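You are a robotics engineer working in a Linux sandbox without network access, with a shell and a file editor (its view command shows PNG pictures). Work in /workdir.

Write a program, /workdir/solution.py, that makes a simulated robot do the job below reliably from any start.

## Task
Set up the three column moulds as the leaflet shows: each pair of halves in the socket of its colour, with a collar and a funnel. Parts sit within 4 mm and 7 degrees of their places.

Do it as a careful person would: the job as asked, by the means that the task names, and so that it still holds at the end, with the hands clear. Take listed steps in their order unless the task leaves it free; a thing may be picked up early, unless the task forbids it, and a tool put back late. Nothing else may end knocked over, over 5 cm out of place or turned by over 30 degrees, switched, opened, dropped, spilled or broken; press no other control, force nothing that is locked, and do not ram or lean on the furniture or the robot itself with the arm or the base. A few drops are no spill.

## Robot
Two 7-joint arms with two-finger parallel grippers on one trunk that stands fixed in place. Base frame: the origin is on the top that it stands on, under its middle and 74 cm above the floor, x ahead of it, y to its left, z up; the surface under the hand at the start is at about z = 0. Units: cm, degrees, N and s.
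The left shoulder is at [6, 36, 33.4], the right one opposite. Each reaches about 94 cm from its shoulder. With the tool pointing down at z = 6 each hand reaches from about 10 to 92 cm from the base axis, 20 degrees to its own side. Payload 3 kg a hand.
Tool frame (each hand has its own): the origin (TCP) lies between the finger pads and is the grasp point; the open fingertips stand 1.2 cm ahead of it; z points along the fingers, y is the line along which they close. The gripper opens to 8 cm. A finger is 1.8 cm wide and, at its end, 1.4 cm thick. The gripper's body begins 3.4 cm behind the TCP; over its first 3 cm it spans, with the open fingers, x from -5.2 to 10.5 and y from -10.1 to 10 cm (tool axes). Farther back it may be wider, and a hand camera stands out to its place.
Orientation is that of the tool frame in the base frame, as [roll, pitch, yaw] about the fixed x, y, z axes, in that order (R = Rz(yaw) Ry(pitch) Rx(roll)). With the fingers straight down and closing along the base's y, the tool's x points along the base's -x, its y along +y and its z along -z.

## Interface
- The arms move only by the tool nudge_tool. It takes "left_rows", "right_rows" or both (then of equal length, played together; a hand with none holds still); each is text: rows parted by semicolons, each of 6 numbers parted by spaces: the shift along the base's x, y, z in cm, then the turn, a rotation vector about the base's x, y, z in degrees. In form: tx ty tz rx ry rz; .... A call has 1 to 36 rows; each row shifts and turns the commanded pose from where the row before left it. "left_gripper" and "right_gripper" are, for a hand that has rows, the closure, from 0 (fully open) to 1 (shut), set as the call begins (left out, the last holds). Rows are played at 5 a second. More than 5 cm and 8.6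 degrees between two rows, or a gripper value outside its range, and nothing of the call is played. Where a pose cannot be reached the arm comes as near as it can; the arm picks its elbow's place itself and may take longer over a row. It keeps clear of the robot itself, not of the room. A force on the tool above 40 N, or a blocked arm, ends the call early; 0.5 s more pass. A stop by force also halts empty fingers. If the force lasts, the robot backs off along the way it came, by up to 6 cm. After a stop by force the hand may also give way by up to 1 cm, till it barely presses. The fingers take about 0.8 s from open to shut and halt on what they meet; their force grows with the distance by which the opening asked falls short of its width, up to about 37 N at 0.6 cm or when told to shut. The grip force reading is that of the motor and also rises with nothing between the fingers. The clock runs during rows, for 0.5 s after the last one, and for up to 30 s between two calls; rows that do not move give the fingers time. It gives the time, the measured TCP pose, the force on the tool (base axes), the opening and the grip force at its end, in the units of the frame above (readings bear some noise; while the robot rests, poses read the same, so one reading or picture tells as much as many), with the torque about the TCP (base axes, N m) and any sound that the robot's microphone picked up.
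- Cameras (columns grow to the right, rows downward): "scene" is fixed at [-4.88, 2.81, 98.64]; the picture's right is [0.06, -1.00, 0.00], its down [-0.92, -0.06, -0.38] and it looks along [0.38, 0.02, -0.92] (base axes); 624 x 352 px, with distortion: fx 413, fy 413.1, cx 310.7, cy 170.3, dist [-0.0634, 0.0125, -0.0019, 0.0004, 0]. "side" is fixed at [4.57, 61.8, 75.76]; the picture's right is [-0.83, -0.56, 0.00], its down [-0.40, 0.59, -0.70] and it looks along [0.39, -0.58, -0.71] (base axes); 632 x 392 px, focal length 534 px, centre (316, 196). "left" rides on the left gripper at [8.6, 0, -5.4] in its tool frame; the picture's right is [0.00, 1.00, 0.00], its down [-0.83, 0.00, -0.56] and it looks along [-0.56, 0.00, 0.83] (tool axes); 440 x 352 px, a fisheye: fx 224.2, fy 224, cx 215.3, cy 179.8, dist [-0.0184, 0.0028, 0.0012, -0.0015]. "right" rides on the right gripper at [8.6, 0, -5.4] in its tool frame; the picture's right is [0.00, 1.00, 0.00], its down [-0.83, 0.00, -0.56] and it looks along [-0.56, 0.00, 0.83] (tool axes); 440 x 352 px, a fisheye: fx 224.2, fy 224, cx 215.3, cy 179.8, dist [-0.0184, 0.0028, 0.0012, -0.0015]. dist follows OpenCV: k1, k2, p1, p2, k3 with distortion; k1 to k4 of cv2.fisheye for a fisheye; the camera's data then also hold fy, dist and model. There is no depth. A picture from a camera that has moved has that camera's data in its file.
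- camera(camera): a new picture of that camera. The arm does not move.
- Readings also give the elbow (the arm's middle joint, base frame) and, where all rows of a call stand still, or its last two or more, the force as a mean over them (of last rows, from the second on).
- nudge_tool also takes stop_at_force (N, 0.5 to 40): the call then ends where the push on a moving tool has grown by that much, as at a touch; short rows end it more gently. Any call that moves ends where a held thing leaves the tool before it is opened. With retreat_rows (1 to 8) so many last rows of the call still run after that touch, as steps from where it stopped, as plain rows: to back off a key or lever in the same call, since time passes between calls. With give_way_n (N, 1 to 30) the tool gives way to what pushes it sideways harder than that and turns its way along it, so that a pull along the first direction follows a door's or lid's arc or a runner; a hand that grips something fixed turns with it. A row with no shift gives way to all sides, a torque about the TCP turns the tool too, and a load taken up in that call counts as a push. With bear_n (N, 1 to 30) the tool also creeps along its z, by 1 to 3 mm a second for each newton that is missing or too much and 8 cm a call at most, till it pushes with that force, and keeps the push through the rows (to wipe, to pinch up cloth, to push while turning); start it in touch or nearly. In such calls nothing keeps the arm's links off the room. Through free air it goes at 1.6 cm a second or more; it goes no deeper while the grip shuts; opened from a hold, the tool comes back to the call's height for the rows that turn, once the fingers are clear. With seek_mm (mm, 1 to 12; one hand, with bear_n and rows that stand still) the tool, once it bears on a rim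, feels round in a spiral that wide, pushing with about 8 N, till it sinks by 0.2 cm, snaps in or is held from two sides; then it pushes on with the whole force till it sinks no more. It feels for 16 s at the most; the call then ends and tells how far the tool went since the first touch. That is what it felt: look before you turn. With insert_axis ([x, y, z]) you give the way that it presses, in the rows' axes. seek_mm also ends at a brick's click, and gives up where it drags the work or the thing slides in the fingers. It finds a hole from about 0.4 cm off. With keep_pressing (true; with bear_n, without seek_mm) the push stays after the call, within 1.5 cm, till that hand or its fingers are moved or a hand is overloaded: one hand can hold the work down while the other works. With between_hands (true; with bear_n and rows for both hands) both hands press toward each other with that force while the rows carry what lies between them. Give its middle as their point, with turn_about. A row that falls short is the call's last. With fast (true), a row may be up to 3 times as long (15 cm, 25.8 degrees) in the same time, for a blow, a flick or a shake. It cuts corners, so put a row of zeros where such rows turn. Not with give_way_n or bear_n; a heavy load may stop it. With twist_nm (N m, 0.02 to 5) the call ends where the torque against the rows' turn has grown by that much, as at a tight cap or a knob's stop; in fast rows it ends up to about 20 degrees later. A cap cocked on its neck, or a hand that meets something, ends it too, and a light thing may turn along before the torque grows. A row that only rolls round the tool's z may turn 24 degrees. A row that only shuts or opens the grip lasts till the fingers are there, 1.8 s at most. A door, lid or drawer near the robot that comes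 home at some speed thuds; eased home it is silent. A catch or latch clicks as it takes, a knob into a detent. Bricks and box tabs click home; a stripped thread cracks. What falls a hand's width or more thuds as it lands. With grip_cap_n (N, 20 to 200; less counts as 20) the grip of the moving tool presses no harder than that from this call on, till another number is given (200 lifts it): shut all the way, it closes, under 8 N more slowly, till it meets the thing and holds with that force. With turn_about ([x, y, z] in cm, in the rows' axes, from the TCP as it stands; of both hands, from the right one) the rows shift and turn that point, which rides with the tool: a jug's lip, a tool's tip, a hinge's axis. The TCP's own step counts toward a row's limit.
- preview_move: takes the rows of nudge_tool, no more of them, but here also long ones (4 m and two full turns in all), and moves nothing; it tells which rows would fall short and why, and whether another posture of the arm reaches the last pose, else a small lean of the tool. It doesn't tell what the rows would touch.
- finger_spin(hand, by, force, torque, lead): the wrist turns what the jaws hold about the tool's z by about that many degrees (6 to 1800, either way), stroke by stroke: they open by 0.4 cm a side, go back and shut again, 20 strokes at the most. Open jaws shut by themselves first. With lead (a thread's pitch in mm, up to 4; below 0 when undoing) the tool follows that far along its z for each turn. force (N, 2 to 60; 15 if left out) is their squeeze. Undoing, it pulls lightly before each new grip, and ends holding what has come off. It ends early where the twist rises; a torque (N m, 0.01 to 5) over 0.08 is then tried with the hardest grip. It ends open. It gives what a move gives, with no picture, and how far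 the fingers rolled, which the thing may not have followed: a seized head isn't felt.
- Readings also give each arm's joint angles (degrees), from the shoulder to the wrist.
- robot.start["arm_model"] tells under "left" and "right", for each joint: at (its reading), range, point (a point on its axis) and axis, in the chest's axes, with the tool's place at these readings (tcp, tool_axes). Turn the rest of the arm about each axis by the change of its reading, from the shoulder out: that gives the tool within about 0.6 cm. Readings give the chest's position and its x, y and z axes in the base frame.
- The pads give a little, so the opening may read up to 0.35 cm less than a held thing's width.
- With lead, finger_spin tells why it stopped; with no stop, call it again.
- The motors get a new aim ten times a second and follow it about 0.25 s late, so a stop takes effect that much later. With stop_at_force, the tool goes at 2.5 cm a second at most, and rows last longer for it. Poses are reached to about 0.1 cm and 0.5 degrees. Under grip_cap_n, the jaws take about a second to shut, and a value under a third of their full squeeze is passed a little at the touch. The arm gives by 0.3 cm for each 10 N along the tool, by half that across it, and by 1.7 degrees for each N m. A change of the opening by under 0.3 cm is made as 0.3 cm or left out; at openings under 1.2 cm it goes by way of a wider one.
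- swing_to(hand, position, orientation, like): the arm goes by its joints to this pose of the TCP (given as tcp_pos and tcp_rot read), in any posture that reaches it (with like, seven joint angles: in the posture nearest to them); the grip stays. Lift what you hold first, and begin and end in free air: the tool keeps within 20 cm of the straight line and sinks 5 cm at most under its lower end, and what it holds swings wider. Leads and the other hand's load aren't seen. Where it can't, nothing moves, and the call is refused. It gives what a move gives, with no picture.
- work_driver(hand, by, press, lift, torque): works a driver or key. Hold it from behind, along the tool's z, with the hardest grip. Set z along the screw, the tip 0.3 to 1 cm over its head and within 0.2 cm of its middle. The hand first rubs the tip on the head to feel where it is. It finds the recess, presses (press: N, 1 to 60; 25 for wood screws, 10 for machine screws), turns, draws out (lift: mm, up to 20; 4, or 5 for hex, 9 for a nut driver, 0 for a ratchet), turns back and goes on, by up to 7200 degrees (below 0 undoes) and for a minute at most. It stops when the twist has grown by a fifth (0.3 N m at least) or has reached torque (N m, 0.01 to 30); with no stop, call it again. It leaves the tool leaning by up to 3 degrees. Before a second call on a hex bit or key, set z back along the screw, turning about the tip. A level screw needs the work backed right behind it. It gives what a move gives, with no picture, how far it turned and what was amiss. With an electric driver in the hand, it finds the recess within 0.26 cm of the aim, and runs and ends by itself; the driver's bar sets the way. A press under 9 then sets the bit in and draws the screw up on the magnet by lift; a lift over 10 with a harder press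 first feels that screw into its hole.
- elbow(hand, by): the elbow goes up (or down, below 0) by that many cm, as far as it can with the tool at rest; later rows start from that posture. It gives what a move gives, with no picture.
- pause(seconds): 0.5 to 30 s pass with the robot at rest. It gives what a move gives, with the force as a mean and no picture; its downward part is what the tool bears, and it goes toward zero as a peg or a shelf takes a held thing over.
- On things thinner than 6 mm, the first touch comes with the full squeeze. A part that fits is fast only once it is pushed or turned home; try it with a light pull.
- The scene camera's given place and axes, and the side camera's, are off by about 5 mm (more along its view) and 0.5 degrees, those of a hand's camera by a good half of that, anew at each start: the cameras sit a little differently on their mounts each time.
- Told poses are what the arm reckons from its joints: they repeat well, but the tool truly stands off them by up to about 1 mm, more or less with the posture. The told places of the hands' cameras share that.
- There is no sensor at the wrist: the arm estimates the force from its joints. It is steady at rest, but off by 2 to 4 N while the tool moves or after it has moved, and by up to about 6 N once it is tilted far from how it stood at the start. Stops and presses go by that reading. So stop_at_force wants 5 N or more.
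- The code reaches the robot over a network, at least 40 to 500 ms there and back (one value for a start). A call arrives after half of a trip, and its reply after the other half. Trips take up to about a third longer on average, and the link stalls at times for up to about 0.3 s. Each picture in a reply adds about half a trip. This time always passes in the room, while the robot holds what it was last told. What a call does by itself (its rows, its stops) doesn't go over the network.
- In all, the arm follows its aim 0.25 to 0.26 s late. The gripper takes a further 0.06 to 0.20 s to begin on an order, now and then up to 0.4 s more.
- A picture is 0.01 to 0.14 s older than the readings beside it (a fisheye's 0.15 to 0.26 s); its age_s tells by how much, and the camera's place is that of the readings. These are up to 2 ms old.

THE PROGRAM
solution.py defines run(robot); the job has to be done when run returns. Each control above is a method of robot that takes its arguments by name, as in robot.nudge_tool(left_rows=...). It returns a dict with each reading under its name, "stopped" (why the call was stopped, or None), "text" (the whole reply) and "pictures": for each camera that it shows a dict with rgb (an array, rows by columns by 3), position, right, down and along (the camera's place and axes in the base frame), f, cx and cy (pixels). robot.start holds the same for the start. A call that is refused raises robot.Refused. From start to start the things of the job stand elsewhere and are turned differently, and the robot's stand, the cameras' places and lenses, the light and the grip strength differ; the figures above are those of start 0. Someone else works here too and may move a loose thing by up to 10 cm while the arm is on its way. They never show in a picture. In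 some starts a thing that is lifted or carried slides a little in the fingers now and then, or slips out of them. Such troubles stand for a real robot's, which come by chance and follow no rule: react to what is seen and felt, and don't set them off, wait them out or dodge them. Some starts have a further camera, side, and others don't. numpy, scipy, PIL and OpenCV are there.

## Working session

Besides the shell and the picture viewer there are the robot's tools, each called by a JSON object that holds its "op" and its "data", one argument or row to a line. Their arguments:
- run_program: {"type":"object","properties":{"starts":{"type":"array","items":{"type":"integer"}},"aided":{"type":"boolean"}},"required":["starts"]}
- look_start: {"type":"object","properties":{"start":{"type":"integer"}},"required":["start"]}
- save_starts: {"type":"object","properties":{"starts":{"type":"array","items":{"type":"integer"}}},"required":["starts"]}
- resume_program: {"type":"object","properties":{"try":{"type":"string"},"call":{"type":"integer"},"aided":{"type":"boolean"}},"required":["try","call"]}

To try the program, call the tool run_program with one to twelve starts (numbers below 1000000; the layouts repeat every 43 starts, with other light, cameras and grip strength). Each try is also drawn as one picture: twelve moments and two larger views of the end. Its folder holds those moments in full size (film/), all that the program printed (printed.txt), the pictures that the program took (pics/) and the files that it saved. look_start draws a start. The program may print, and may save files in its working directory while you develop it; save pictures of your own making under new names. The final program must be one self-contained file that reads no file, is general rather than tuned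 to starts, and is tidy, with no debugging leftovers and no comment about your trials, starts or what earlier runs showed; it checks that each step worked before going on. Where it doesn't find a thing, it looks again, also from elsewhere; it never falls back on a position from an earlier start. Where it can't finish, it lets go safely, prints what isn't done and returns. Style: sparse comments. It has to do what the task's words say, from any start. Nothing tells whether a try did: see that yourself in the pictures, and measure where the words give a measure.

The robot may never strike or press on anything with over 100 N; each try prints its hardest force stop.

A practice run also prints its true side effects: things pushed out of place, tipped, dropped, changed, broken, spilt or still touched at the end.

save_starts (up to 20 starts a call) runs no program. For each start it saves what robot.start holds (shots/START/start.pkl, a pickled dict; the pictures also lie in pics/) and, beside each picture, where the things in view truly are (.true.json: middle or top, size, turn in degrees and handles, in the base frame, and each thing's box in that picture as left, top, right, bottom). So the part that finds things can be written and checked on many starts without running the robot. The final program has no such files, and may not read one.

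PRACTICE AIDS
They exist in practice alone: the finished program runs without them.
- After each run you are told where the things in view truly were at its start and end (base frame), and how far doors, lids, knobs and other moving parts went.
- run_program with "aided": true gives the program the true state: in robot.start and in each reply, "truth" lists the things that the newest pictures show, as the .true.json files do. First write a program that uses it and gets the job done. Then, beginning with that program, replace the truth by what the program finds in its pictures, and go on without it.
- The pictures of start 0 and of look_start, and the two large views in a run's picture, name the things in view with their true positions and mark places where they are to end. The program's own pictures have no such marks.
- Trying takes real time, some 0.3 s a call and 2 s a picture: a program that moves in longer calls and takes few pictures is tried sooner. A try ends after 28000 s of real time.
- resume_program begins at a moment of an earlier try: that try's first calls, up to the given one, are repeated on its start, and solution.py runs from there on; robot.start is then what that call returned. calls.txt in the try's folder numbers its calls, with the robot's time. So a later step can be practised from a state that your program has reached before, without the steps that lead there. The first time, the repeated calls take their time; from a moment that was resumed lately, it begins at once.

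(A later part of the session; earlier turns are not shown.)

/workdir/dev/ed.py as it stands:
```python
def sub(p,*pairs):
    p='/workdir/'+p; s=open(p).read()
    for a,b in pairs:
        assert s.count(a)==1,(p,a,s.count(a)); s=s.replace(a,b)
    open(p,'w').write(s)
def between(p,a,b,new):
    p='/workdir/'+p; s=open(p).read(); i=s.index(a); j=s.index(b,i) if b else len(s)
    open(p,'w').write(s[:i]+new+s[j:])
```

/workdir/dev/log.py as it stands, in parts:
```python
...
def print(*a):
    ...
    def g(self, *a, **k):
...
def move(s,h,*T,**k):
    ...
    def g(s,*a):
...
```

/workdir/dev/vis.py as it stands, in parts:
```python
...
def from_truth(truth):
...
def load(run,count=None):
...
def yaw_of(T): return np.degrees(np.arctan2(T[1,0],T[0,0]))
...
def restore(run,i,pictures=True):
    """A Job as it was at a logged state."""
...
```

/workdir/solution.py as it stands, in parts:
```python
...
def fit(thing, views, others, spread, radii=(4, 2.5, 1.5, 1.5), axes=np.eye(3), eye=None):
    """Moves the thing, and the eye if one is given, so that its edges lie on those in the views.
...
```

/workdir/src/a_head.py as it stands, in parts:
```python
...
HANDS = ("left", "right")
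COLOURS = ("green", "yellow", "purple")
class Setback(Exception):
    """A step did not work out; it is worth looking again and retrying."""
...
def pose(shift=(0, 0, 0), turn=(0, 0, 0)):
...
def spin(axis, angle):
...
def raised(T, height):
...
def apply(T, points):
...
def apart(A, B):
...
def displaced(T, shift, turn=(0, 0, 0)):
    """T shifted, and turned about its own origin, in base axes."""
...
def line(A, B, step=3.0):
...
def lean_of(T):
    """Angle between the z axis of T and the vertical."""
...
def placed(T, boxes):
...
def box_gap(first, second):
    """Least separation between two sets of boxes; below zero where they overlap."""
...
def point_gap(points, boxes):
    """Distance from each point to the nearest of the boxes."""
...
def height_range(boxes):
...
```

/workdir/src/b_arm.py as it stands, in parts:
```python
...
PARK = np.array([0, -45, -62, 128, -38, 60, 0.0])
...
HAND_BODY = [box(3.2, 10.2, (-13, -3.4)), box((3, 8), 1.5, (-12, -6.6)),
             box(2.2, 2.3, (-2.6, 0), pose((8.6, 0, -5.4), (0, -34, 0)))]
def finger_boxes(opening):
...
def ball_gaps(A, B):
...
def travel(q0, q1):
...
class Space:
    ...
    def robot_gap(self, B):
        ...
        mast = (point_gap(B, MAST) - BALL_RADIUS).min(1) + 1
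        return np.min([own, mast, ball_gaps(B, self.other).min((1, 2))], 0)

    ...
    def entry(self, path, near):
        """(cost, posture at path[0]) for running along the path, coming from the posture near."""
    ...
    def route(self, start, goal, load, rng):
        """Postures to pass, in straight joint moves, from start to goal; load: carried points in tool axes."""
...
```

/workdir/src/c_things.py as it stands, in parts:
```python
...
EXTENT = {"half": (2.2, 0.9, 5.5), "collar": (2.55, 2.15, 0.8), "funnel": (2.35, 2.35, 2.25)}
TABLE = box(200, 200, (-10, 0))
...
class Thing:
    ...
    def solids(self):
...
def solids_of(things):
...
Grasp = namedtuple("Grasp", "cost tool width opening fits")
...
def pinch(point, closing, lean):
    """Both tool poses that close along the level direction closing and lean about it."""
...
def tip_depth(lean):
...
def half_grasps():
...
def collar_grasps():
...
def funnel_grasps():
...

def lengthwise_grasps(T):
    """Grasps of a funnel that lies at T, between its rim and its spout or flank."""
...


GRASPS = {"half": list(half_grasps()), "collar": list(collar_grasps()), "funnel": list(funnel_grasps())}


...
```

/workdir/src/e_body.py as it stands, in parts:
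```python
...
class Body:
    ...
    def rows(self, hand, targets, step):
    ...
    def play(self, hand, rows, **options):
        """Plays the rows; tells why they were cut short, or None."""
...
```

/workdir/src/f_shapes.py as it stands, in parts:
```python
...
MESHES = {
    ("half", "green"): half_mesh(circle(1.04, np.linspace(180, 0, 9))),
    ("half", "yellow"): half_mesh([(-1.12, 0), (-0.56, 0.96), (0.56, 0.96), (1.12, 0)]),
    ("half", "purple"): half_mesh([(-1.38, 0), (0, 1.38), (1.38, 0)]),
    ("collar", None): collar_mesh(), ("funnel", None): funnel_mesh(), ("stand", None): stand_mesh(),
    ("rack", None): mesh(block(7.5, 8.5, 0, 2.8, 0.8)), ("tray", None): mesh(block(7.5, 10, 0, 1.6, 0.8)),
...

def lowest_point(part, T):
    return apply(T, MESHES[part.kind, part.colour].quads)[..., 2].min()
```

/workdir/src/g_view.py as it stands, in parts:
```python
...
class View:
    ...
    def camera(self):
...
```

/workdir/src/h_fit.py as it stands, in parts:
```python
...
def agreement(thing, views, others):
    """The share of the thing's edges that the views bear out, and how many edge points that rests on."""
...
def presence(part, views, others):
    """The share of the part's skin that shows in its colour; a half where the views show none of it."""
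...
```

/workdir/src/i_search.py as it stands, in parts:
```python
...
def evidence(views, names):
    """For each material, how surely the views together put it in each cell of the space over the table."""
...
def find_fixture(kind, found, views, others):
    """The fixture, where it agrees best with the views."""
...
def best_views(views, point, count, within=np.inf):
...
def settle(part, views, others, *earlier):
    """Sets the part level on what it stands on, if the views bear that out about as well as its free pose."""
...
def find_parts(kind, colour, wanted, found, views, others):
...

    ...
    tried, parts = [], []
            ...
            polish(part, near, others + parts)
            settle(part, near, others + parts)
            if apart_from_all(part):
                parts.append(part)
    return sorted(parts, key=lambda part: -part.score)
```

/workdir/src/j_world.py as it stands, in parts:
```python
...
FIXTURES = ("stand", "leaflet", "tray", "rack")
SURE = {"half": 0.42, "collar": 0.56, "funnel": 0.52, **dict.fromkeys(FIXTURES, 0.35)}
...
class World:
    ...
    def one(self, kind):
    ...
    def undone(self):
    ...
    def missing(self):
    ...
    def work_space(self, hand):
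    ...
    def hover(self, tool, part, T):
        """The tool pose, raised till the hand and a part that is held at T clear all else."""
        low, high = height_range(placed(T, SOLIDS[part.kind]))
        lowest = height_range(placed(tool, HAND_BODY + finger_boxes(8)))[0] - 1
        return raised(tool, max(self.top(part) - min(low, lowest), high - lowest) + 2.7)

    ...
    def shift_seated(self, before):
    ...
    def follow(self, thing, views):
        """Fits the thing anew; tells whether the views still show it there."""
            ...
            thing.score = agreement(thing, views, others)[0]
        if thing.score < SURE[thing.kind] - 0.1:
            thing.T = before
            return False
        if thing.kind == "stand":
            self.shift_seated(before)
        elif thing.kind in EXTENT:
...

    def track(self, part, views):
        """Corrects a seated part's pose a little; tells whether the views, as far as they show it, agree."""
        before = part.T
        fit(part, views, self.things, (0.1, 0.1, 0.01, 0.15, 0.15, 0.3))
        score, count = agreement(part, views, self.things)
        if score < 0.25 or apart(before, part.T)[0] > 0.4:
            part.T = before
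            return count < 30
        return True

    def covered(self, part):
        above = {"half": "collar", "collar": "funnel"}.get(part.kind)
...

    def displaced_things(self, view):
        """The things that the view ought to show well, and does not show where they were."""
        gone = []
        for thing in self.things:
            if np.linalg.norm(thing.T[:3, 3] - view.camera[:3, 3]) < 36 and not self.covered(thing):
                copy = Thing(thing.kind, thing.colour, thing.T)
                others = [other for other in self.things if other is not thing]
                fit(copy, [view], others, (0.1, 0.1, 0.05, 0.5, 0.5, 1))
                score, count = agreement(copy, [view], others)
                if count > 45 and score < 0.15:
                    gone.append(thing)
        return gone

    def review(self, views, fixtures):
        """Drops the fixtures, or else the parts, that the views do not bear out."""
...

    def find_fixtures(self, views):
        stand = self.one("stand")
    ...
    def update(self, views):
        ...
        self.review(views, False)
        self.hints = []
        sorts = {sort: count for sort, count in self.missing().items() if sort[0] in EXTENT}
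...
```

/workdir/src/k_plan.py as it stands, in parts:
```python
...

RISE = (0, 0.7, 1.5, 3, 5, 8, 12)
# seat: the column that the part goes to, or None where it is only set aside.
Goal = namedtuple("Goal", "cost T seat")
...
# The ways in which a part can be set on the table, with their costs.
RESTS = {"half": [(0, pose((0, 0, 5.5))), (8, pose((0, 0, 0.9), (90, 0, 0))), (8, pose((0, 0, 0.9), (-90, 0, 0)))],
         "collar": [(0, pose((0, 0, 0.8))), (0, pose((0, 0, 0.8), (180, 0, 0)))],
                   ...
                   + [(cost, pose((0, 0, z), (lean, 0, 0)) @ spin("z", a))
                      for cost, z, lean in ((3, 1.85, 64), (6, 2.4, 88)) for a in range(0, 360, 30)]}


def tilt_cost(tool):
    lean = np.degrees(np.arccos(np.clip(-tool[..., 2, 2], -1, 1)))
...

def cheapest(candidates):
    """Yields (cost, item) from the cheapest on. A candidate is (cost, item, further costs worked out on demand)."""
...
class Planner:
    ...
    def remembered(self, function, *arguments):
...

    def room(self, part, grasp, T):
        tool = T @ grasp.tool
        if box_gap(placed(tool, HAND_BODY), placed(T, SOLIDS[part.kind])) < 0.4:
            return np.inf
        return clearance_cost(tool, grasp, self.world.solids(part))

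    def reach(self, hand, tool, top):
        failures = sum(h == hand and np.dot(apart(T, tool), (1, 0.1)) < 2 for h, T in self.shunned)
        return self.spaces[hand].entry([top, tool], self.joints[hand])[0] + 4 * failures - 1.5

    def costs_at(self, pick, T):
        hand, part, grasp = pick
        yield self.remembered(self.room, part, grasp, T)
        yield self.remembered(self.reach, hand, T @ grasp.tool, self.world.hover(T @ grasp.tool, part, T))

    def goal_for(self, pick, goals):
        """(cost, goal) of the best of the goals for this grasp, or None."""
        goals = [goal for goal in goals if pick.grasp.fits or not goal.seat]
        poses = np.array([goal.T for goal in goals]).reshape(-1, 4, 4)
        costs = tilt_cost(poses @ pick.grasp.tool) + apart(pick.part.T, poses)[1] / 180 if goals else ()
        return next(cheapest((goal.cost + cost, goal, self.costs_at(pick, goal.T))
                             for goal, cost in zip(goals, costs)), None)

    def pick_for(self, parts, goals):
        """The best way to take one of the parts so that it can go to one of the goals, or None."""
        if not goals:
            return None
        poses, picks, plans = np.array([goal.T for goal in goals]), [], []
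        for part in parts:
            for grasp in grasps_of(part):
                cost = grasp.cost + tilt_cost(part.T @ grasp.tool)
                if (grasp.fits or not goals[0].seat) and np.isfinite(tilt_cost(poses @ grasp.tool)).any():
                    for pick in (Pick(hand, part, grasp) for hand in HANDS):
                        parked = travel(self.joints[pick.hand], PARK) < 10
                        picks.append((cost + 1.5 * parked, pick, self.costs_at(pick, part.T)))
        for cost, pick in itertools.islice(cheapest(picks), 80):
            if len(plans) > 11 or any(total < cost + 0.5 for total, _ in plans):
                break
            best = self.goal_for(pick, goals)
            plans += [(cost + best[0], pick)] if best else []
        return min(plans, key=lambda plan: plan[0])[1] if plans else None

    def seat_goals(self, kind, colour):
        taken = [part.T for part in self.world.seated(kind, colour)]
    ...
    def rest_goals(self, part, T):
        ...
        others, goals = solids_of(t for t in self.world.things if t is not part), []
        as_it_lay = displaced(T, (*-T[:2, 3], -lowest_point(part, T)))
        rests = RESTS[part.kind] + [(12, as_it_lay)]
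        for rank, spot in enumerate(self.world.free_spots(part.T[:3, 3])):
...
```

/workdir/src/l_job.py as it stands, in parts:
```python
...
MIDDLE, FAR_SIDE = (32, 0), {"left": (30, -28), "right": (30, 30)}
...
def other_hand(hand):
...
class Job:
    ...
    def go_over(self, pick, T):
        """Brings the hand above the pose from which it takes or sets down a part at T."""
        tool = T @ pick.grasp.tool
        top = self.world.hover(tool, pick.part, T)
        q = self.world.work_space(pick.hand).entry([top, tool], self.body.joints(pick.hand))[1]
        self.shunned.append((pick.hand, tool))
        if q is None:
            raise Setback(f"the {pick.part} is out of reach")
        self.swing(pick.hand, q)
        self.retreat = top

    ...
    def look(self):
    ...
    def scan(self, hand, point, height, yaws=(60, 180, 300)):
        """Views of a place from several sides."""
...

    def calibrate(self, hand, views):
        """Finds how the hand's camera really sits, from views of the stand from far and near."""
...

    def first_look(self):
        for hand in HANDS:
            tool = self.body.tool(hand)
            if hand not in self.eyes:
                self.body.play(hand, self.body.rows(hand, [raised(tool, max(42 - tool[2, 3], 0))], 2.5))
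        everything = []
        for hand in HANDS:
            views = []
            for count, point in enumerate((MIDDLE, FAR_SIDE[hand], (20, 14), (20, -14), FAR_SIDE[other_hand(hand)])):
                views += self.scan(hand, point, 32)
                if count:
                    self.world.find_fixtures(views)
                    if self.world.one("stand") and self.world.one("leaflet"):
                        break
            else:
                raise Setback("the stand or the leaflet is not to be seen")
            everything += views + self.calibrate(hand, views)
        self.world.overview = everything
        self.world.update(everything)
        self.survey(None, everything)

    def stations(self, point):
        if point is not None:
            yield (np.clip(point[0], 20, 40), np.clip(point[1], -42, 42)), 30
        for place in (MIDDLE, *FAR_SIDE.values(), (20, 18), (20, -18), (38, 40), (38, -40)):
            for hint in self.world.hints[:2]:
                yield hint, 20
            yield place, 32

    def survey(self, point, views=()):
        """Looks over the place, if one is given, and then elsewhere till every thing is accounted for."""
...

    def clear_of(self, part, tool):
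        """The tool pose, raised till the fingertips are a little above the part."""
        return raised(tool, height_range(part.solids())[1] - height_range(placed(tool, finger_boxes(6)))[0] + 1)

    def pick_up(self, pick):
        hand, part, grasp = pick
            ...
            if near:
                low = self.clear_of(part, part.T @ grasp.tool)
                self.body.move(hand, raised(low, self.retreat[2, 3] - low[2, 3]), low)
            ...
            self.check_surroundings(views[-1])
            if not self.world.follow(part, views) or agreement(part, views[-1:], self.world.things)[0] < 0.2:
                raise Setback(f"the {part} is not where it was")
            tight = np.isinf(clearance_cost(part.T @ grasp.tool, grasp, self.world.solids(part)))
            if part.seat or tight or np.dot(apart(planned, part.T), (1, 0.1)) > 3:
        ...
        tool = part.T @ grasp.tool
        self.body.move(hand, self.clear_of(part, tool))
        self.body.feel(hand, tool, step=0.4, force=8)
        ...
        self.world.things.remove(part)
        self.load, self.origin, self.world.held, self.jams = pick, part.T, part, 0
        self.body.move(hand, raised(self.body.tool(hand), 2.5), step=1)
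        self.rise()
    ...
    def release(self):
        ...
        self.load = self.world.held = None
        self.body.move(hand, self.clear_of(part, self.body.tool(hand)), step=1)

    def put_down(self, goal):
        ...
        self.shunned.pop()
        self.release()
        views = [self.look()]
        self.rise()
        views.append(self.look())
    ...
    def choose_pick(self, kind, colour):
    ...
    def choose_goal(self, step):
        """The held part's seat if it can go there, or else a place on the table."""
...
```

```bash
cd /workdir && python - <<'EOF'
import sys; sys.path.insert(0,'dev')
from ed import *
between('src/c_things.py','def lengthwise_grasps(T)',None,'GRASPS = {"half": list(half_grasps()), "collar": list(collar_grasps()), "funnel": list(funnel_grasps())}\n')
sub('src/k_plan.py',
('RISE = (0, 0.7, 1.5, 3, 5, 8, 12)\n',''),
('(8, pose((0, 0, 0.9), (90, 0, 0))), (8, pose((0, 0, 0.9), (-90, 0, 0)))','(22, pose((0, 0, 0.9), (90, 0, 0))), (22, pose((0, 0, 0.9), (-90, 0, 0)))'),
('((3, 1.85, 64), (6, 2.4, 88))','((8, 1.85, 64), (14, 2.4, 88))'),
('(12, as_it_lay)','(26, as_it_lay)'))
between('src/k_plan.py','def tilt_cost','def cheapest','''def tilt_cost(down):
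    """For a tool whose z axis points down by this much."""
    lean = np.degrees(np.arccos(np.clip(down, -1, 1)))
    return np.where(lean < 56, (lean / 20) ** 2, np.inf)


def free_pinches(part):
    """Grasps, fit only for setting it aside, where the pads meet the part squarely as it lies."""
    shape = MESHES[part.kind, part.colour]
    points = apply(part.T, np.vstack([shape.skin, shape.edges.points]))
    for closing, lean in itertools.product(range(0, 180, 12), (0, 20, -20, 35, -35)):
        tools = pinch(part.T[:3, 3], closing, lean)
        across = spin("z", closing + 90)[:3, 0]
        lowest = max(points[:, 2].min(), 0) + tip_depth(lean) + 0.25
        places = [part.T[:3, 3] * (1, 1, 0) + across * a + (0, 0, z)
                  for a in np.arange(-2, 2.1, 0.5) for z in np.arange(lowest, points[:, 2].max() + 1, 0.6)[-5:]]
        x, y, z = np.moveaxis((points - np.array(places).reshape(-1, 1, 3)) @ tools[0, :3, :3], -1, 0)
        pad, finger = (abs(x) < 0.65) & (abs(z - 0.2) < 0.75), (abs(x) < 0.95) & (z < 1.25)
        (high, low), (most, least) = ((np.where(on, y, -9).max(1), np.where(on, y, 9).min(1)) for on in (pad, finger))
        for i in np.flatnonzero((most - high < 0.1) & (low - least < 0.1) & (abs(high - low - 3.5) < 2)):
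            width, middle = most[i] - least[i], places[i] + tools[0, :3, 1] * (most[i] + least[i]) / 2
            for tool in displaced(tools, middle - part.T[:3, 3]):
                yield Grasp(10 + abs(lean) / 12, np.linalg.solve(part.T, tool), width, width + 0.9, False)


def clear_of(part, T, tool):
    """The tool pose, drawn back square to its closing line till the fingertips are a little above a part at T."""
    height = max(mesh_heights(part, T)[1] - height_range(placed(tool, finger_boxes(5)[::3]))[0] + 1, 0.5)
    back = (0, 0, 1) - tool[:3, 1] * tool[2, 1]
    return displaced(tool, back * height / back[2])


def clearance_cost(part, T, grasp, solids):
    """How tight it is for the hand to come down to a part at T, and to shut and open there."""
    tool = T @ grasp.tool
    if point_gap(apply(T, MESHES[part.kind, part.colour].edges.points), placed(tool, HAND_BODY)).min() < 0.4:
        return np.inf
    clear = clear_of(part, T, tool)
    way = [tool, *line(tool, clear, 1), *(raised(clear, height) for height in (2, 5, 9))]
    fingers, gaps = finger_boxes(grasp.opening) + finger_boxes(grasp.width - 0.3)[::3], []
    for boxes, least in ((fingers, 0.08), (HAND_BODY, 0.45)):
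        gaps.append(box_gap([b for at in way for b in placed(at, boxes)], solids) - least)
        if gaps[-1] < 0:
            return np.inf
    return 5 * max(0.4 - gaps[0], 0) + 3 * max(1.2 - gaps[1], 0)


''')
between('src/k_plan.py','    def room(self','    def seat_goals','''    def room(self, part, grasp, T):
        return clearance_cost(part, T, grasp, self.world.solids(part))

    def reach(self, hand, way):
        failures = sum(h == hand and np.dot(apart(T, way[-1]), (1, 0.1)) < 2 for h, T in self.shunned)
        return self.spaces[hand].entry(way, self.joints[hand])[0] + 5 * failures - 1.5

    def costs_at(self, pick, T):
        hand, part, grasp = pick
        yield self.remembered(self.room, part, grasp, T)
        yield self.remembered(self.reach, hand, way_down(self.world, pick, T))

    def goal_for(self, pick, goals):
        """(cost, goal) of the best of the goals for this grasp, or None."""
        goals = [goal for goal in goals if pick.grasp.fits or not goal.seat]
        poses = np.array([goal.T for goal in goals]).reshape(-1, 4, 4)
        costs = tilt_cost(-poses[:, 2] @ pick.grasp.tool[:, 2]) + apart(pick.part.T, poses)[1] / 180 if goals else ()
        found = cheapest((goal.cost + cost, goal, self.costs_at(pick, goal.T)) for goal, cost in zip(goals, costs))
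        return next(found, None)

    def pick_for(self, parts, goals):
        """The best way to take one of the parts so that it can go to one of the goals, or None."""
        if not goals:
            return None
        ups, costs = np.array([goal.T[2] for goal in goals]), np.array([goal.cost for goal in goals])
        picks, plans = [], []
        for part in parts:
            grasps = GRASPS[part.kind]
            for grasp in [g for g in grasps if g.fits] if goals[0].seat else grasps + list(free_pinches(part)):
                ahead = (costs + tilt_cost(-ups @ grasp.tool[:, 2])).min()
                cost = grasp.cost + tilt_cost(-part.T[2] @ grasp.tool[:, 2]) + ahead
                for pick in (Pick(hand, part, grasp) for hand in HANDS):
                    parked = travel(self.joints[pick.hand], PARK) < 10
                    picks.append((cost + 1.5 * parked, (pick, ahead), self.costs_at(pick, part.T)))
        for cost, (pick, ahead) in itertools.islice(cheapest(picks), 80):
            if len(plans) > 11 or any(total < cost + 0.5 for total, _ in plans):
                break
            best = self.goal_for(pick, goals)
            plans += [(cost - ahead + best[0], pick)] if best else []
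        return min(plans, key=lambda plan: plan[0])[1] if plans else None

''')
sub('src/k_plan.py',('def cheapest(','''def way_down(world, pick, T):
    """The tool poses by which the hand comes down from free air to a part at T."""
    tool = T @ pick.grasp.tool
    clear = clear_of(pick.part, T, tool)
    return np.array([raised(clear, max(world.hover(tool, pick.part, T) - clear[2, 3], 0.5)), clear, tool])


def cheapest('''),('-lowest_point(part, T)','-mesh_heights(part, T)[0]'))
between('src/f_shapes.py','def lowest_point',None,'''def mesh_heights(part, T):
    heights = apply(T, MESHES[part.kind, part.colour].quads)[..., 2]
    return heights.min(), heights.max()
''')
sub('src/j_world.py',
('"""The tool pose, raised till the hand and a part that is held at T clear all else."""','"""The height to which the tool must rise till the hand and a part that it holds at T clear all else."""'),
('return raised(tool, max(self.top(part) - min(low, lowest), high - lowest) + 2.7)','return tool[2, 3] + max(self.top(part) - min(low, lowest), high - lowest) + 2.7'),
('''        if thing.score < SURE[thing.kind] - 0.1:
            thing.T = before
            return False
        if thing.kind == "stand":''','''        if thing.score < SURE[thing.kind] - 0.1:
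            thing.T = before
            if thing.kind in FIXTURES or presence(thing, views, others) < 0.65:
                return False
        if thing.kind == "stand":'''))
between('src/j_world.py','    def track(','    def covered','''    def track(self, part, views):
        """Corrects a seated part's pose a little; tells whether the views, as far as they show it, agree."""
        before = part.T
        fit(part, views, self.things, (0.1, 0.1, 0.01, 0.15, 0.15, 0.3))
        if agreement(part, views, self.things)[0] < 0.25 or apart(before, part.T)[0] > 0.4:
            part.T = before
        return presence(part, views, self.things) > 0.3

''')
between('src/j_world.py','    def displaced_things(','    def review','''    def displaced_things(self, view):
        """The things that the view ought to show well, and does not show where they were."""
        def gone(thing):
            if thing.kind in EXTENT:
                return not self.covered(thing) and presence(thing, [view], self.things) < 0.2
            copy, others = Thing(thing.kind, None, thing.T), [other for other in self.things if other is not thing]
            fit(copy, [view], others, (0.1, 0.1, 0.05, 0.5, 0.5, 1))
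            score, count = agreement(copy, [view], others)
            return count > 45 and score < 0.15

        return [t for t in self.things if np.linalg.norm(t.T[:3, 3] - view.camera[:3, 3]) < 36 and gone(t)]

''')
sub('src/i_search.py',('''            settle(part, near, others + parts)
''','''            settle(part, near, others + parts)
            afloat = box_gap(part.solids(), [TABLE] + solids_of(others + parts)) > 0.6
            part.score -= 0.15 * afloat + max(0.75 - presence(part, near, others + parts), 0)
'''))
sub('src/l_job.py',
('''        tool = T @ pick.grasp.tool
        top = self.world.hover(tool, pick.part, T)
        q = self.world.work_space(pick.hand).entry([top, tool], self.body.joints(pick.hand))[1]
        self.shunned.append((pick.hand, tool))
''','''        way = way_down(self.world, pick, T)
        q = self.world.work_space(pick.hand).entry(way, self.body.joints(pick.hand))[1]
        self.shunned.append((pick.hand, way[-1]))
'''),('self.retreat = top','self.retreat = way[0]'),
('''    def clear_of(self, part, tool):
        """The tool pose, raised till the fingertips are a little above the part."""
        return raised(tool, height_range(part.solids())[1] - height_range(placed(tool, finger_boxes(6)))[0] + 1)

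''',''),
('low = self.clear_of(part, part.T @ grasp.tool)','low = clear_of(part, part.T, part.T @ grasp.tool)'),
('if not self.world.follow(part, views) or agreement(part, views[-1:], self.world.things)[0] < 0.2:','if not self.world.follow(part, views) or presence(part, views[-1:], self.world.things) < 0.45:'),
('clearance_cost(part.T @ grasp.tool, grasp, self.world.solids(part))','clearance_cost(part, part.T, grasp, self.world.solids(part))'),
('self.body.move(hand, self.clear_of(part, tool))','self.body.move(hand, clear_of(part, part.T, tool))'),
('self.clear_of(part, self.body.tool(hand)), step=1','clear_of(part, part.T, self.body.tool(hand)), step=1'),
('''        self.release()
        views = [self.look()]''','''        self.release()
        part.seat = goal.seat
        views = [self.look()]'''),
('''        self.load, self.origin, self.world.held, self.jams = pick, part.T, part, 0
''','''        self.load, self.origin, self.world.held, self.jams = pick, part.T, part, 0
'''))
between('src/l_job.py','    def calibrate(','    def stations','''    def first_look(self):
        """Finds the stand, calibrates each hand's camera on it, and then finds all else."""
        world, everything = self.world, []
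        for hand in HANDS:
            tool = self.body.tool(hand)
            if hand not in self.eyes:
                self.body.play(hand, self.body.rows(hand, [raised(tool, max(42 - tool[2, 3], 0))], 2.5))
        world.things = []
        for hand in HANDS:
            views = self.scan(hand, MIDDLE, 32)
            for point in (FAR_SIDE[hand], (20, 14), (20, -14), FAR_SIDE[other_hand(hand)]):
                views += self.scan(hand, point, 32)
                world.find_fixtures(views, ("stand", "leaflet"))
                if world.one("stand") and world.one("leaflet"):
                    break
            else:
                raise Setback("the stand or the leaflet is not to be seen")
            stand = world.one("stand")
            yaw = np.degrees(np.arctan2(stand.T[1, 0], stand.T[0, 0]))
            close = self.scan(hand, stand.T[:2, 3], 17, (yaw + 90, yaw - 90))
            chosen = close + best_views(views, stand.T[:3, 3], 4)
            if calibrate(self.eyes[hand], stand, chosen, world.things, self.body.rng) < 0.6:
                raise Setback("the stand is not where it was seen")
            everything += views + close
        world.overview = everything
        world.update(everything)
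        self.survey(None, everything)

''')
between('src/j_world.py','    def find_fixtures(','        self.hints = []','''    def find_fixtures(self, views, kinds):
        kinds = [kind for kind in kinds if not self.one(kind)]
        found = evidence(views, COLOURS + ("white", "wood")) if kinds else None
        for kind in kinds:
            fixture = find_fixture(kind, found, views, self.things)
            if fixture.score > SURE[kind]:
                self.things.append(fixture)

    def update(self, views):
        """Checks what is known against the views, and searches them for what is missing."""
        stand = self.one("stand")
        self.review(views, True)
        self.find_fixtures(views, FIXTURES)
        if stand and self.one("stand") not in (stand, None):
            self.shift_seated(stand.T)
        self.review(views, False)
''')
sub('src/b_arm.py',('ball_gaps(B, self.other).min((1, 2))], 0)','ball_gaps(B, self.other).min((1, 2)) - 1.2], 0)'))
EOF
cat > dev/plansim.py <<'EOF'
import sys,os; sys.path.insert(0,'/workdir/dev')
from vis import *
def layout(S):
    seen={}
    for f in glob.glob(f'/workdir/shots/{S}/pics/*.true.json'):
        d=json.load(open(f)); d=d if isinstance(d,list) else d.get('things',d)
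        for t in d: seen[(t['name'],tuple(np.round(t['centre'],0)))]=t
    th=from_truth(seen.values())
    return th
class FakeBody:
    def __init__(s): s.q={h:PARK for h in HANDS}; s.rng=np.random.default_rng(0)
    def joints(s,h): return s.q[h]
    def swing(s,h,goal,space,load=()):
        if not any(space.route(s.q[h],goal,load,s.rng) for _ in range(3)): raise Setback('no route')
        s.q[h]=goal
def spots(self,near):
    return self._free(near)
def make(things):
    class R: start={}
    job=Job(R); job.body=FakeBody(); job.world.things=things; job.world.missing=lambda:Counter(); return job
import vis
class AllTable:
    likeness={'table':np.ones((4,4),np.float32)}
    def project(s,p): return np.ones((len(p),2))
_bv=vis.best_views
vis.best_views=lambda views,*a:[AllTable()] if not views else _bv(views,*a)
def carry(job,step,say=None):
    t=time.time(); pick=job.choose_pick(*step); w=job.world
    if not isinstance(pick,Pick): raise Setback('push')
    job.go_over(pick,pick.part.T); job.shunned.pop()
    w.things.remove(pick.part); job.load,job.origin,w.held=pick,pick.part.T,pick.part
    pick.part.T=raised(pick.part.T,job.retreat[2,3]-(pick.part.T@pick.grasp.tool)[2,3])
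    goal=job.choose_goal(step); job.go_over(pick,goal.T); job.shunned.pop()
    if say is not None: say.append(f"{pick.hand[0]} {pick.part} w{pick.grasp.width:.1f} c{pick.grasp.cost:.0f} lean{lean_of(job.origin@pick.grasp.tool):.0f}->{goal.seat or np.round(goal.T[:3,3])} {time.time()-t:.0f}s")
    pick.part.T,pick.part.seat=goal.T,goal.seat; w.things.append(pick.part); job.load=w.held=None
    return goal.seat
EOF
cat > tmp/p4.py <<'EOF'
import sys; sys.path.insert(0,'dev')
from plansim import *
for run in sys.argv[1:]:
    job0,_,S=restore(run,0,False); job=make(job0.world.things); say=[]
    try:
        while job.world.undone() and len(say)<20: carry(job,job.world.undone()[0],say)
    except Setback as e: say.append('!! '+str(e))
    print(run,len(say),[s for s in say if '[' in s or '!!' in s or 'lean0' not in s])
EOF
sh dev/build.sh; python tmp/p4.py 014_start12 014_start19 014_start32 014_start26 014_start15 014_start5
```

```text
1871 solution.py
014_start12 13 ['r green half w4.0 c4 lean10->green 1s', 'r yellow half w4.0 c3 lean10->yellow 2s', 'l collar w5.1 c3 lean14->purple 0s', 'l funnel w4.9 c12 lean20->[ 34. -44.   2.] 13s', 'r funnel w4.7 c2 lean44->purple 2s']
014_start19 13 ['r green half w4.0 c3 lean10->green 1s', 'l funnel w2.1 c12 lean20->[ 26. -42.   2.] 10s', 'r funnel w4.7 c2 lean44->purple 2s']
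014_start32 13 ['r green half w4.0 c3 lean10->green 1s', 'r yellow half w4.0 c3 lean10->yellow 2s', 'r purple half w4.0 c3 lean10->purple 2s', 'r collar w4.3 c3 lean10->yellow 3s', 'l funnel w4.4 c12 lean20->[ 34. -38.   2.] 9s', 'r funnel w4.7 c2 lean44->purple 2s']
014_start26 20 ['r green half w4.0 c3 lean10->green 1s', 'l funnel w4.7 c12 lean20->[ 26. -38.   2.] 13s', 'l funnel w5.0 c12 lean20->[ 26. -38.   2.] 11s', 'l funnel w5.0 c12 lean20->[ 26. -38.   2.] 11s', 'l funnel w5.0 c12 lean20->[ 26. -38.   2.] 12s', 'l funnel w5.0 c12 lean20->[ 26. -38.   2.] 11s', 'l funnel w5.0 c12 lean20->[ 26. -38.   2.] 11s', 'l funnel w5.0 c12 lean20->[ 26. -38.   2.] 11s', 'l funnel w5.0 c12 lean20->[ 26. -38.   2.] 11s', 'l funnel w5.0 c12 lean20->[ 26. -38.   2.] 11s']
014_start15 5 ['r green half w4.0 c3 lean10->green 2s', 'r green half w4.3 c12 lean20->[18.  2.  6.] 23s', 'l yellow half w4.0 c4 lean20->yellow 2s', '!! no route']
014_start5 13 ['l collar w0.5 c5 lean0->[ 36. -12.   1.] 1s', 'r funnel w4.7 c2 lean42->purple 1s']
```

```bash
cd /workdir && python - <<'EOF'
import sys; sys.path.insert(0,'dev')
from ed import *
sub('src/k_plan.py',
('''    def goal_for(self, pick, goals):''','''    def costs_to(self, pick, goal):
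        yield from self.costs_at(pick, goal.T)
        if not goal.seat:
            yield self.remembered(self.onward, pick.part, goal.T)

    def onward(self, part, T):
        """What it costs to take the part up again from T in a grasp that can set it upright."""
        if T[2, 2] < 0.2 and part.kind == "funnel":
            return 0
        picks = [Pick(hand, part, grasp) for hand in HANDS for grasp in GRASPS[part.kind] if grasp.fits]
        costs = [tilt_cost(-T[2] @ p.grasp.tool[:, 2]) + tilt_cost(abs(p.grasp.tool[2, 2])) for p in picks]
        found = cheapest((cost, pick, self.costs_at(pick, T)) for cost, pick in zip(costs, picks))
        return min(next(found, [np.inf])[0] / 2, 25)

    def goal_for(self, pick, goals):'''),
('goal, self.costs_at(pick, goal.T)) for goal','goal, self.costs_to(pick, goal)) for goal'))
open('dev/plansim.py','a').write('''
def clean(S,rng):
    th=layout(S); out=[]
    for t in th:
        if t.kind=='leaflet': t.T=t.T.copy()
        if any(o.kind==t.kind and np.linalg.norm(o.T[:3,3]-t.T[:3,3])<1.2 for o in out): continue
        out.append(t)
    for t in out:
        if t.tilt>15 and t.kind=='funnel':
            for k in range(50):
                t.T=pose(t.T[:3,3])@spin('z',rng.uniform(0,360))@spin('x',t.tilt)
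                if point_gap(apply(t.T,MESHES['funnel',None].skin),solids_of(o for o in out if o is not t)).min()>.05: break
        if t.tilt>15 and t.kind=='collar':
            T0=t.T; tray=[o for o in out if o.kind=='tray'][0]; d=t.T[:3,3]-tray.T[:3,3]; d=tray.T[:3,:3].T@d
            d=tray.T[:3,:3]@(np.sign(d)*(np.array([1,0,0]) if abs(d[0])-7.5>abs(d[1])-10 else np.array([0,1,0])))
            t.T=displaced(T0,(0,0,0),np.cross((0,0,1),d)*t.tilt)
    return out
''')
EOF
cat > tmp/p5.py <<'EOF'
import sys; sys.path.insert(0,'dev')
from plansim import *
for S in map(int,sys.argv[1:]):
    th=clean(S,np.random.default_rng(S)); job=make(th); say=[]
    if len(th)!=16: print(S,'things',len(th),[str(t) for t in th if t.kind in FIXTURES])
    try:
        while job.world.undone() and len(say)<18: carry(job,job.world.undone()[0],say)
    except Setback as e: say.append('!! '+str(e))
    odd=[s for s in say if '[' in s or '!!' in s]
    print(S,len(say),odd[:4],flush=True) if odd else 0
EOF
export OMP_NUM_THREADS=1 OPENBLAS_NUM_THREADS=1; (timeout 560 python tmp/p5.py $(seq 0 2 42) > tmp/o1.txt 2>&1 &  timeout 560 python tmp/p5.py $(seq 1 2 42) > tmp/o2.txt 2>&1; wait); cat tmp/o1.txt tmp/o2.txt | cut -c1-260
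```

```text
Traceback (most recent call last):
  File "/workdir/tmp/p5.py", line 4, in <module>
    th=clean(S,np.random.default_rng(S)); job=make(th); say=[]
  File "/workdir/dev/plansim.py", line 50, in clean
    T0=t.T; tray=[o for o in out if o.kind=='tray'][0]; d=t.T[:3,3]-tray.T[:3,3]; d=tray.T[:3,:3].T@d
                 ~~~~~~~~~~~~~~~~~~~~~~~~~~~~~~~~~~^^^
IndexError: list index out of range
1 things 15 ['stand', 'leaflet', 'tray']
Traceback (most recent call last):
  File "/workdir/tmp/p5.py", line 4, in <module>
    th=clean(S,np.random.default_rng(S)); job=make(th); say=[]
  File "/workdir/dev/plansim.py", line 50, in clean
    T0=t.T; tray=[o for o in out if o.kind=='tray'][0]; d=t.T[:3,3]-tray.T[:3,3]; d=tray.T[:3,:3].T@d
                 ~~~~~~~~~~~~~~~~~~~~~~~~~~~~~~~~~~^^^
IndexError: list index out of range
```

```bash
cd /workdir && python - <<'EOF'
import sys; sys.path.insert(0,'dev')
from ed import *
sub('dev/plansim.py',('''        out.append(t)
''','''        out.append(t)
    def add(kind,c,yaw): x=Thing(kind,None,pose((*c,0),(0,0,yaw))); x.tilt=0; out.append(x)
    if not any(t.kind=='rack' for t in out):
        P=np.array([t.T[:2,3] for t in out if t.kind=='half' and abs(t.T[2,3]-6.3)<.1]); add('rack',(P.min(0)+P.max(0))/2,90)
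    if not any(t.kind=='tray' for t in out):
        L=[t for t in out if t.kind in('collar','funnel') and t.tilt<1 and abs(t.T[2,3]-(2.4 if t.kind=='collar' else 2.6))<.05]
        yaw=np.median([yaw_of(t.T)%180 for t in L]); R=spin('z',yaw-90)[:2,:2]
        P=np.array([R.T@t.T[:2,3]+(0,-3.6 if t.kind=='collar' else 3.8) for t in L]); add('tray',R@((P[:,0].min()+P[:,0].max())/2,np.median(P[:,1])),yaw)
    if not any(t.kind=='leaflet' for t in out): add('leaflet',(53.5,3),-89)
'''))
EOF
export OMP_NUM_THREADS=1 OPENBLAS_NUM_THREADS=1; (timeout 570 python tmp/p5.py $(seq 0 2 42) > tmp/o1.txt 2>&1 &  timeout 570 python tmp/p5.py $(seq 1 2 42) > tmp/o2.txt 2>&1; wait); cat tmp/o1.txt tmp/o2.txt | cut -c1-260
```

```text
4 13 ['l funnel w4.7 c8 lean26->[ 36. -38.   2.] 51s']
6 18 ['r green half w4.0 c4 lean10->[22. 18.  6.] 13s', 'r green half w4.0 c2 lean0->[22. 18.  6.] 6s', 'r green half w4.0 c2 lean0->[22. 18.  6.] 6s', 'r green half w4.0 c2 lean0->[22. 18.  6.] 6s']
8 13 ['l green half w4.0 c4 lean30->[36. 22.  5.] 23s']
12 13 ['l funnel w4.7 c13 lean35->[ 44. -42.   2.] 16s']
18 5 ['r green half w4.3 c12 lean20->[34.  4.  6.] 28s', '!! no route']
22 18 ['r green half w4.3 c12 lean20->[20.  2.  6.] 36s', 'r green half w4.4 c0 lean0->[20.  2.  6.] 8s', 'r green half w4.4 c0 lean0->[20.  2.  6.] 8s', 'r green half w4.4 c0 lean0->[20.  2.  6.] 7s']
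5 14 ['l collar w0.5 c5 lean0->[ 36. -12.   1.] 2s', 'l funnel w4.8 c12 lean20->[ 34. -12.   2.] 41s']
11 13 ['l collar w0.5 c5 lean0->[28.  6.  1.] 2s']
15 5 ['r green half w4.3 c12 lean20->[18.  2.  6.] 37s', '!! no route']
19 13 ['l funnel w4.8 c12 lean20->[ 34. -42.   2.] 14s']
21 13 ['l collar w0.5 c5 lean0->[ 36. -12.   1.] 2s']
35 13 ['l collar w4.7 c12 lean20->[ 44. -30.   1.] 4s']
41 18 ['l green half w4.0 c4 lean30->[20.  4.  6.] 18s', 'l green half w4.4 c0 lean0->[20.  4.  6.] 6s', 'l green half w4.4 c0 lean0->[20.  4.  6.] 6s', 'l green half w4.4 c0 lean0->[20.  4.  6.] 6s']
```

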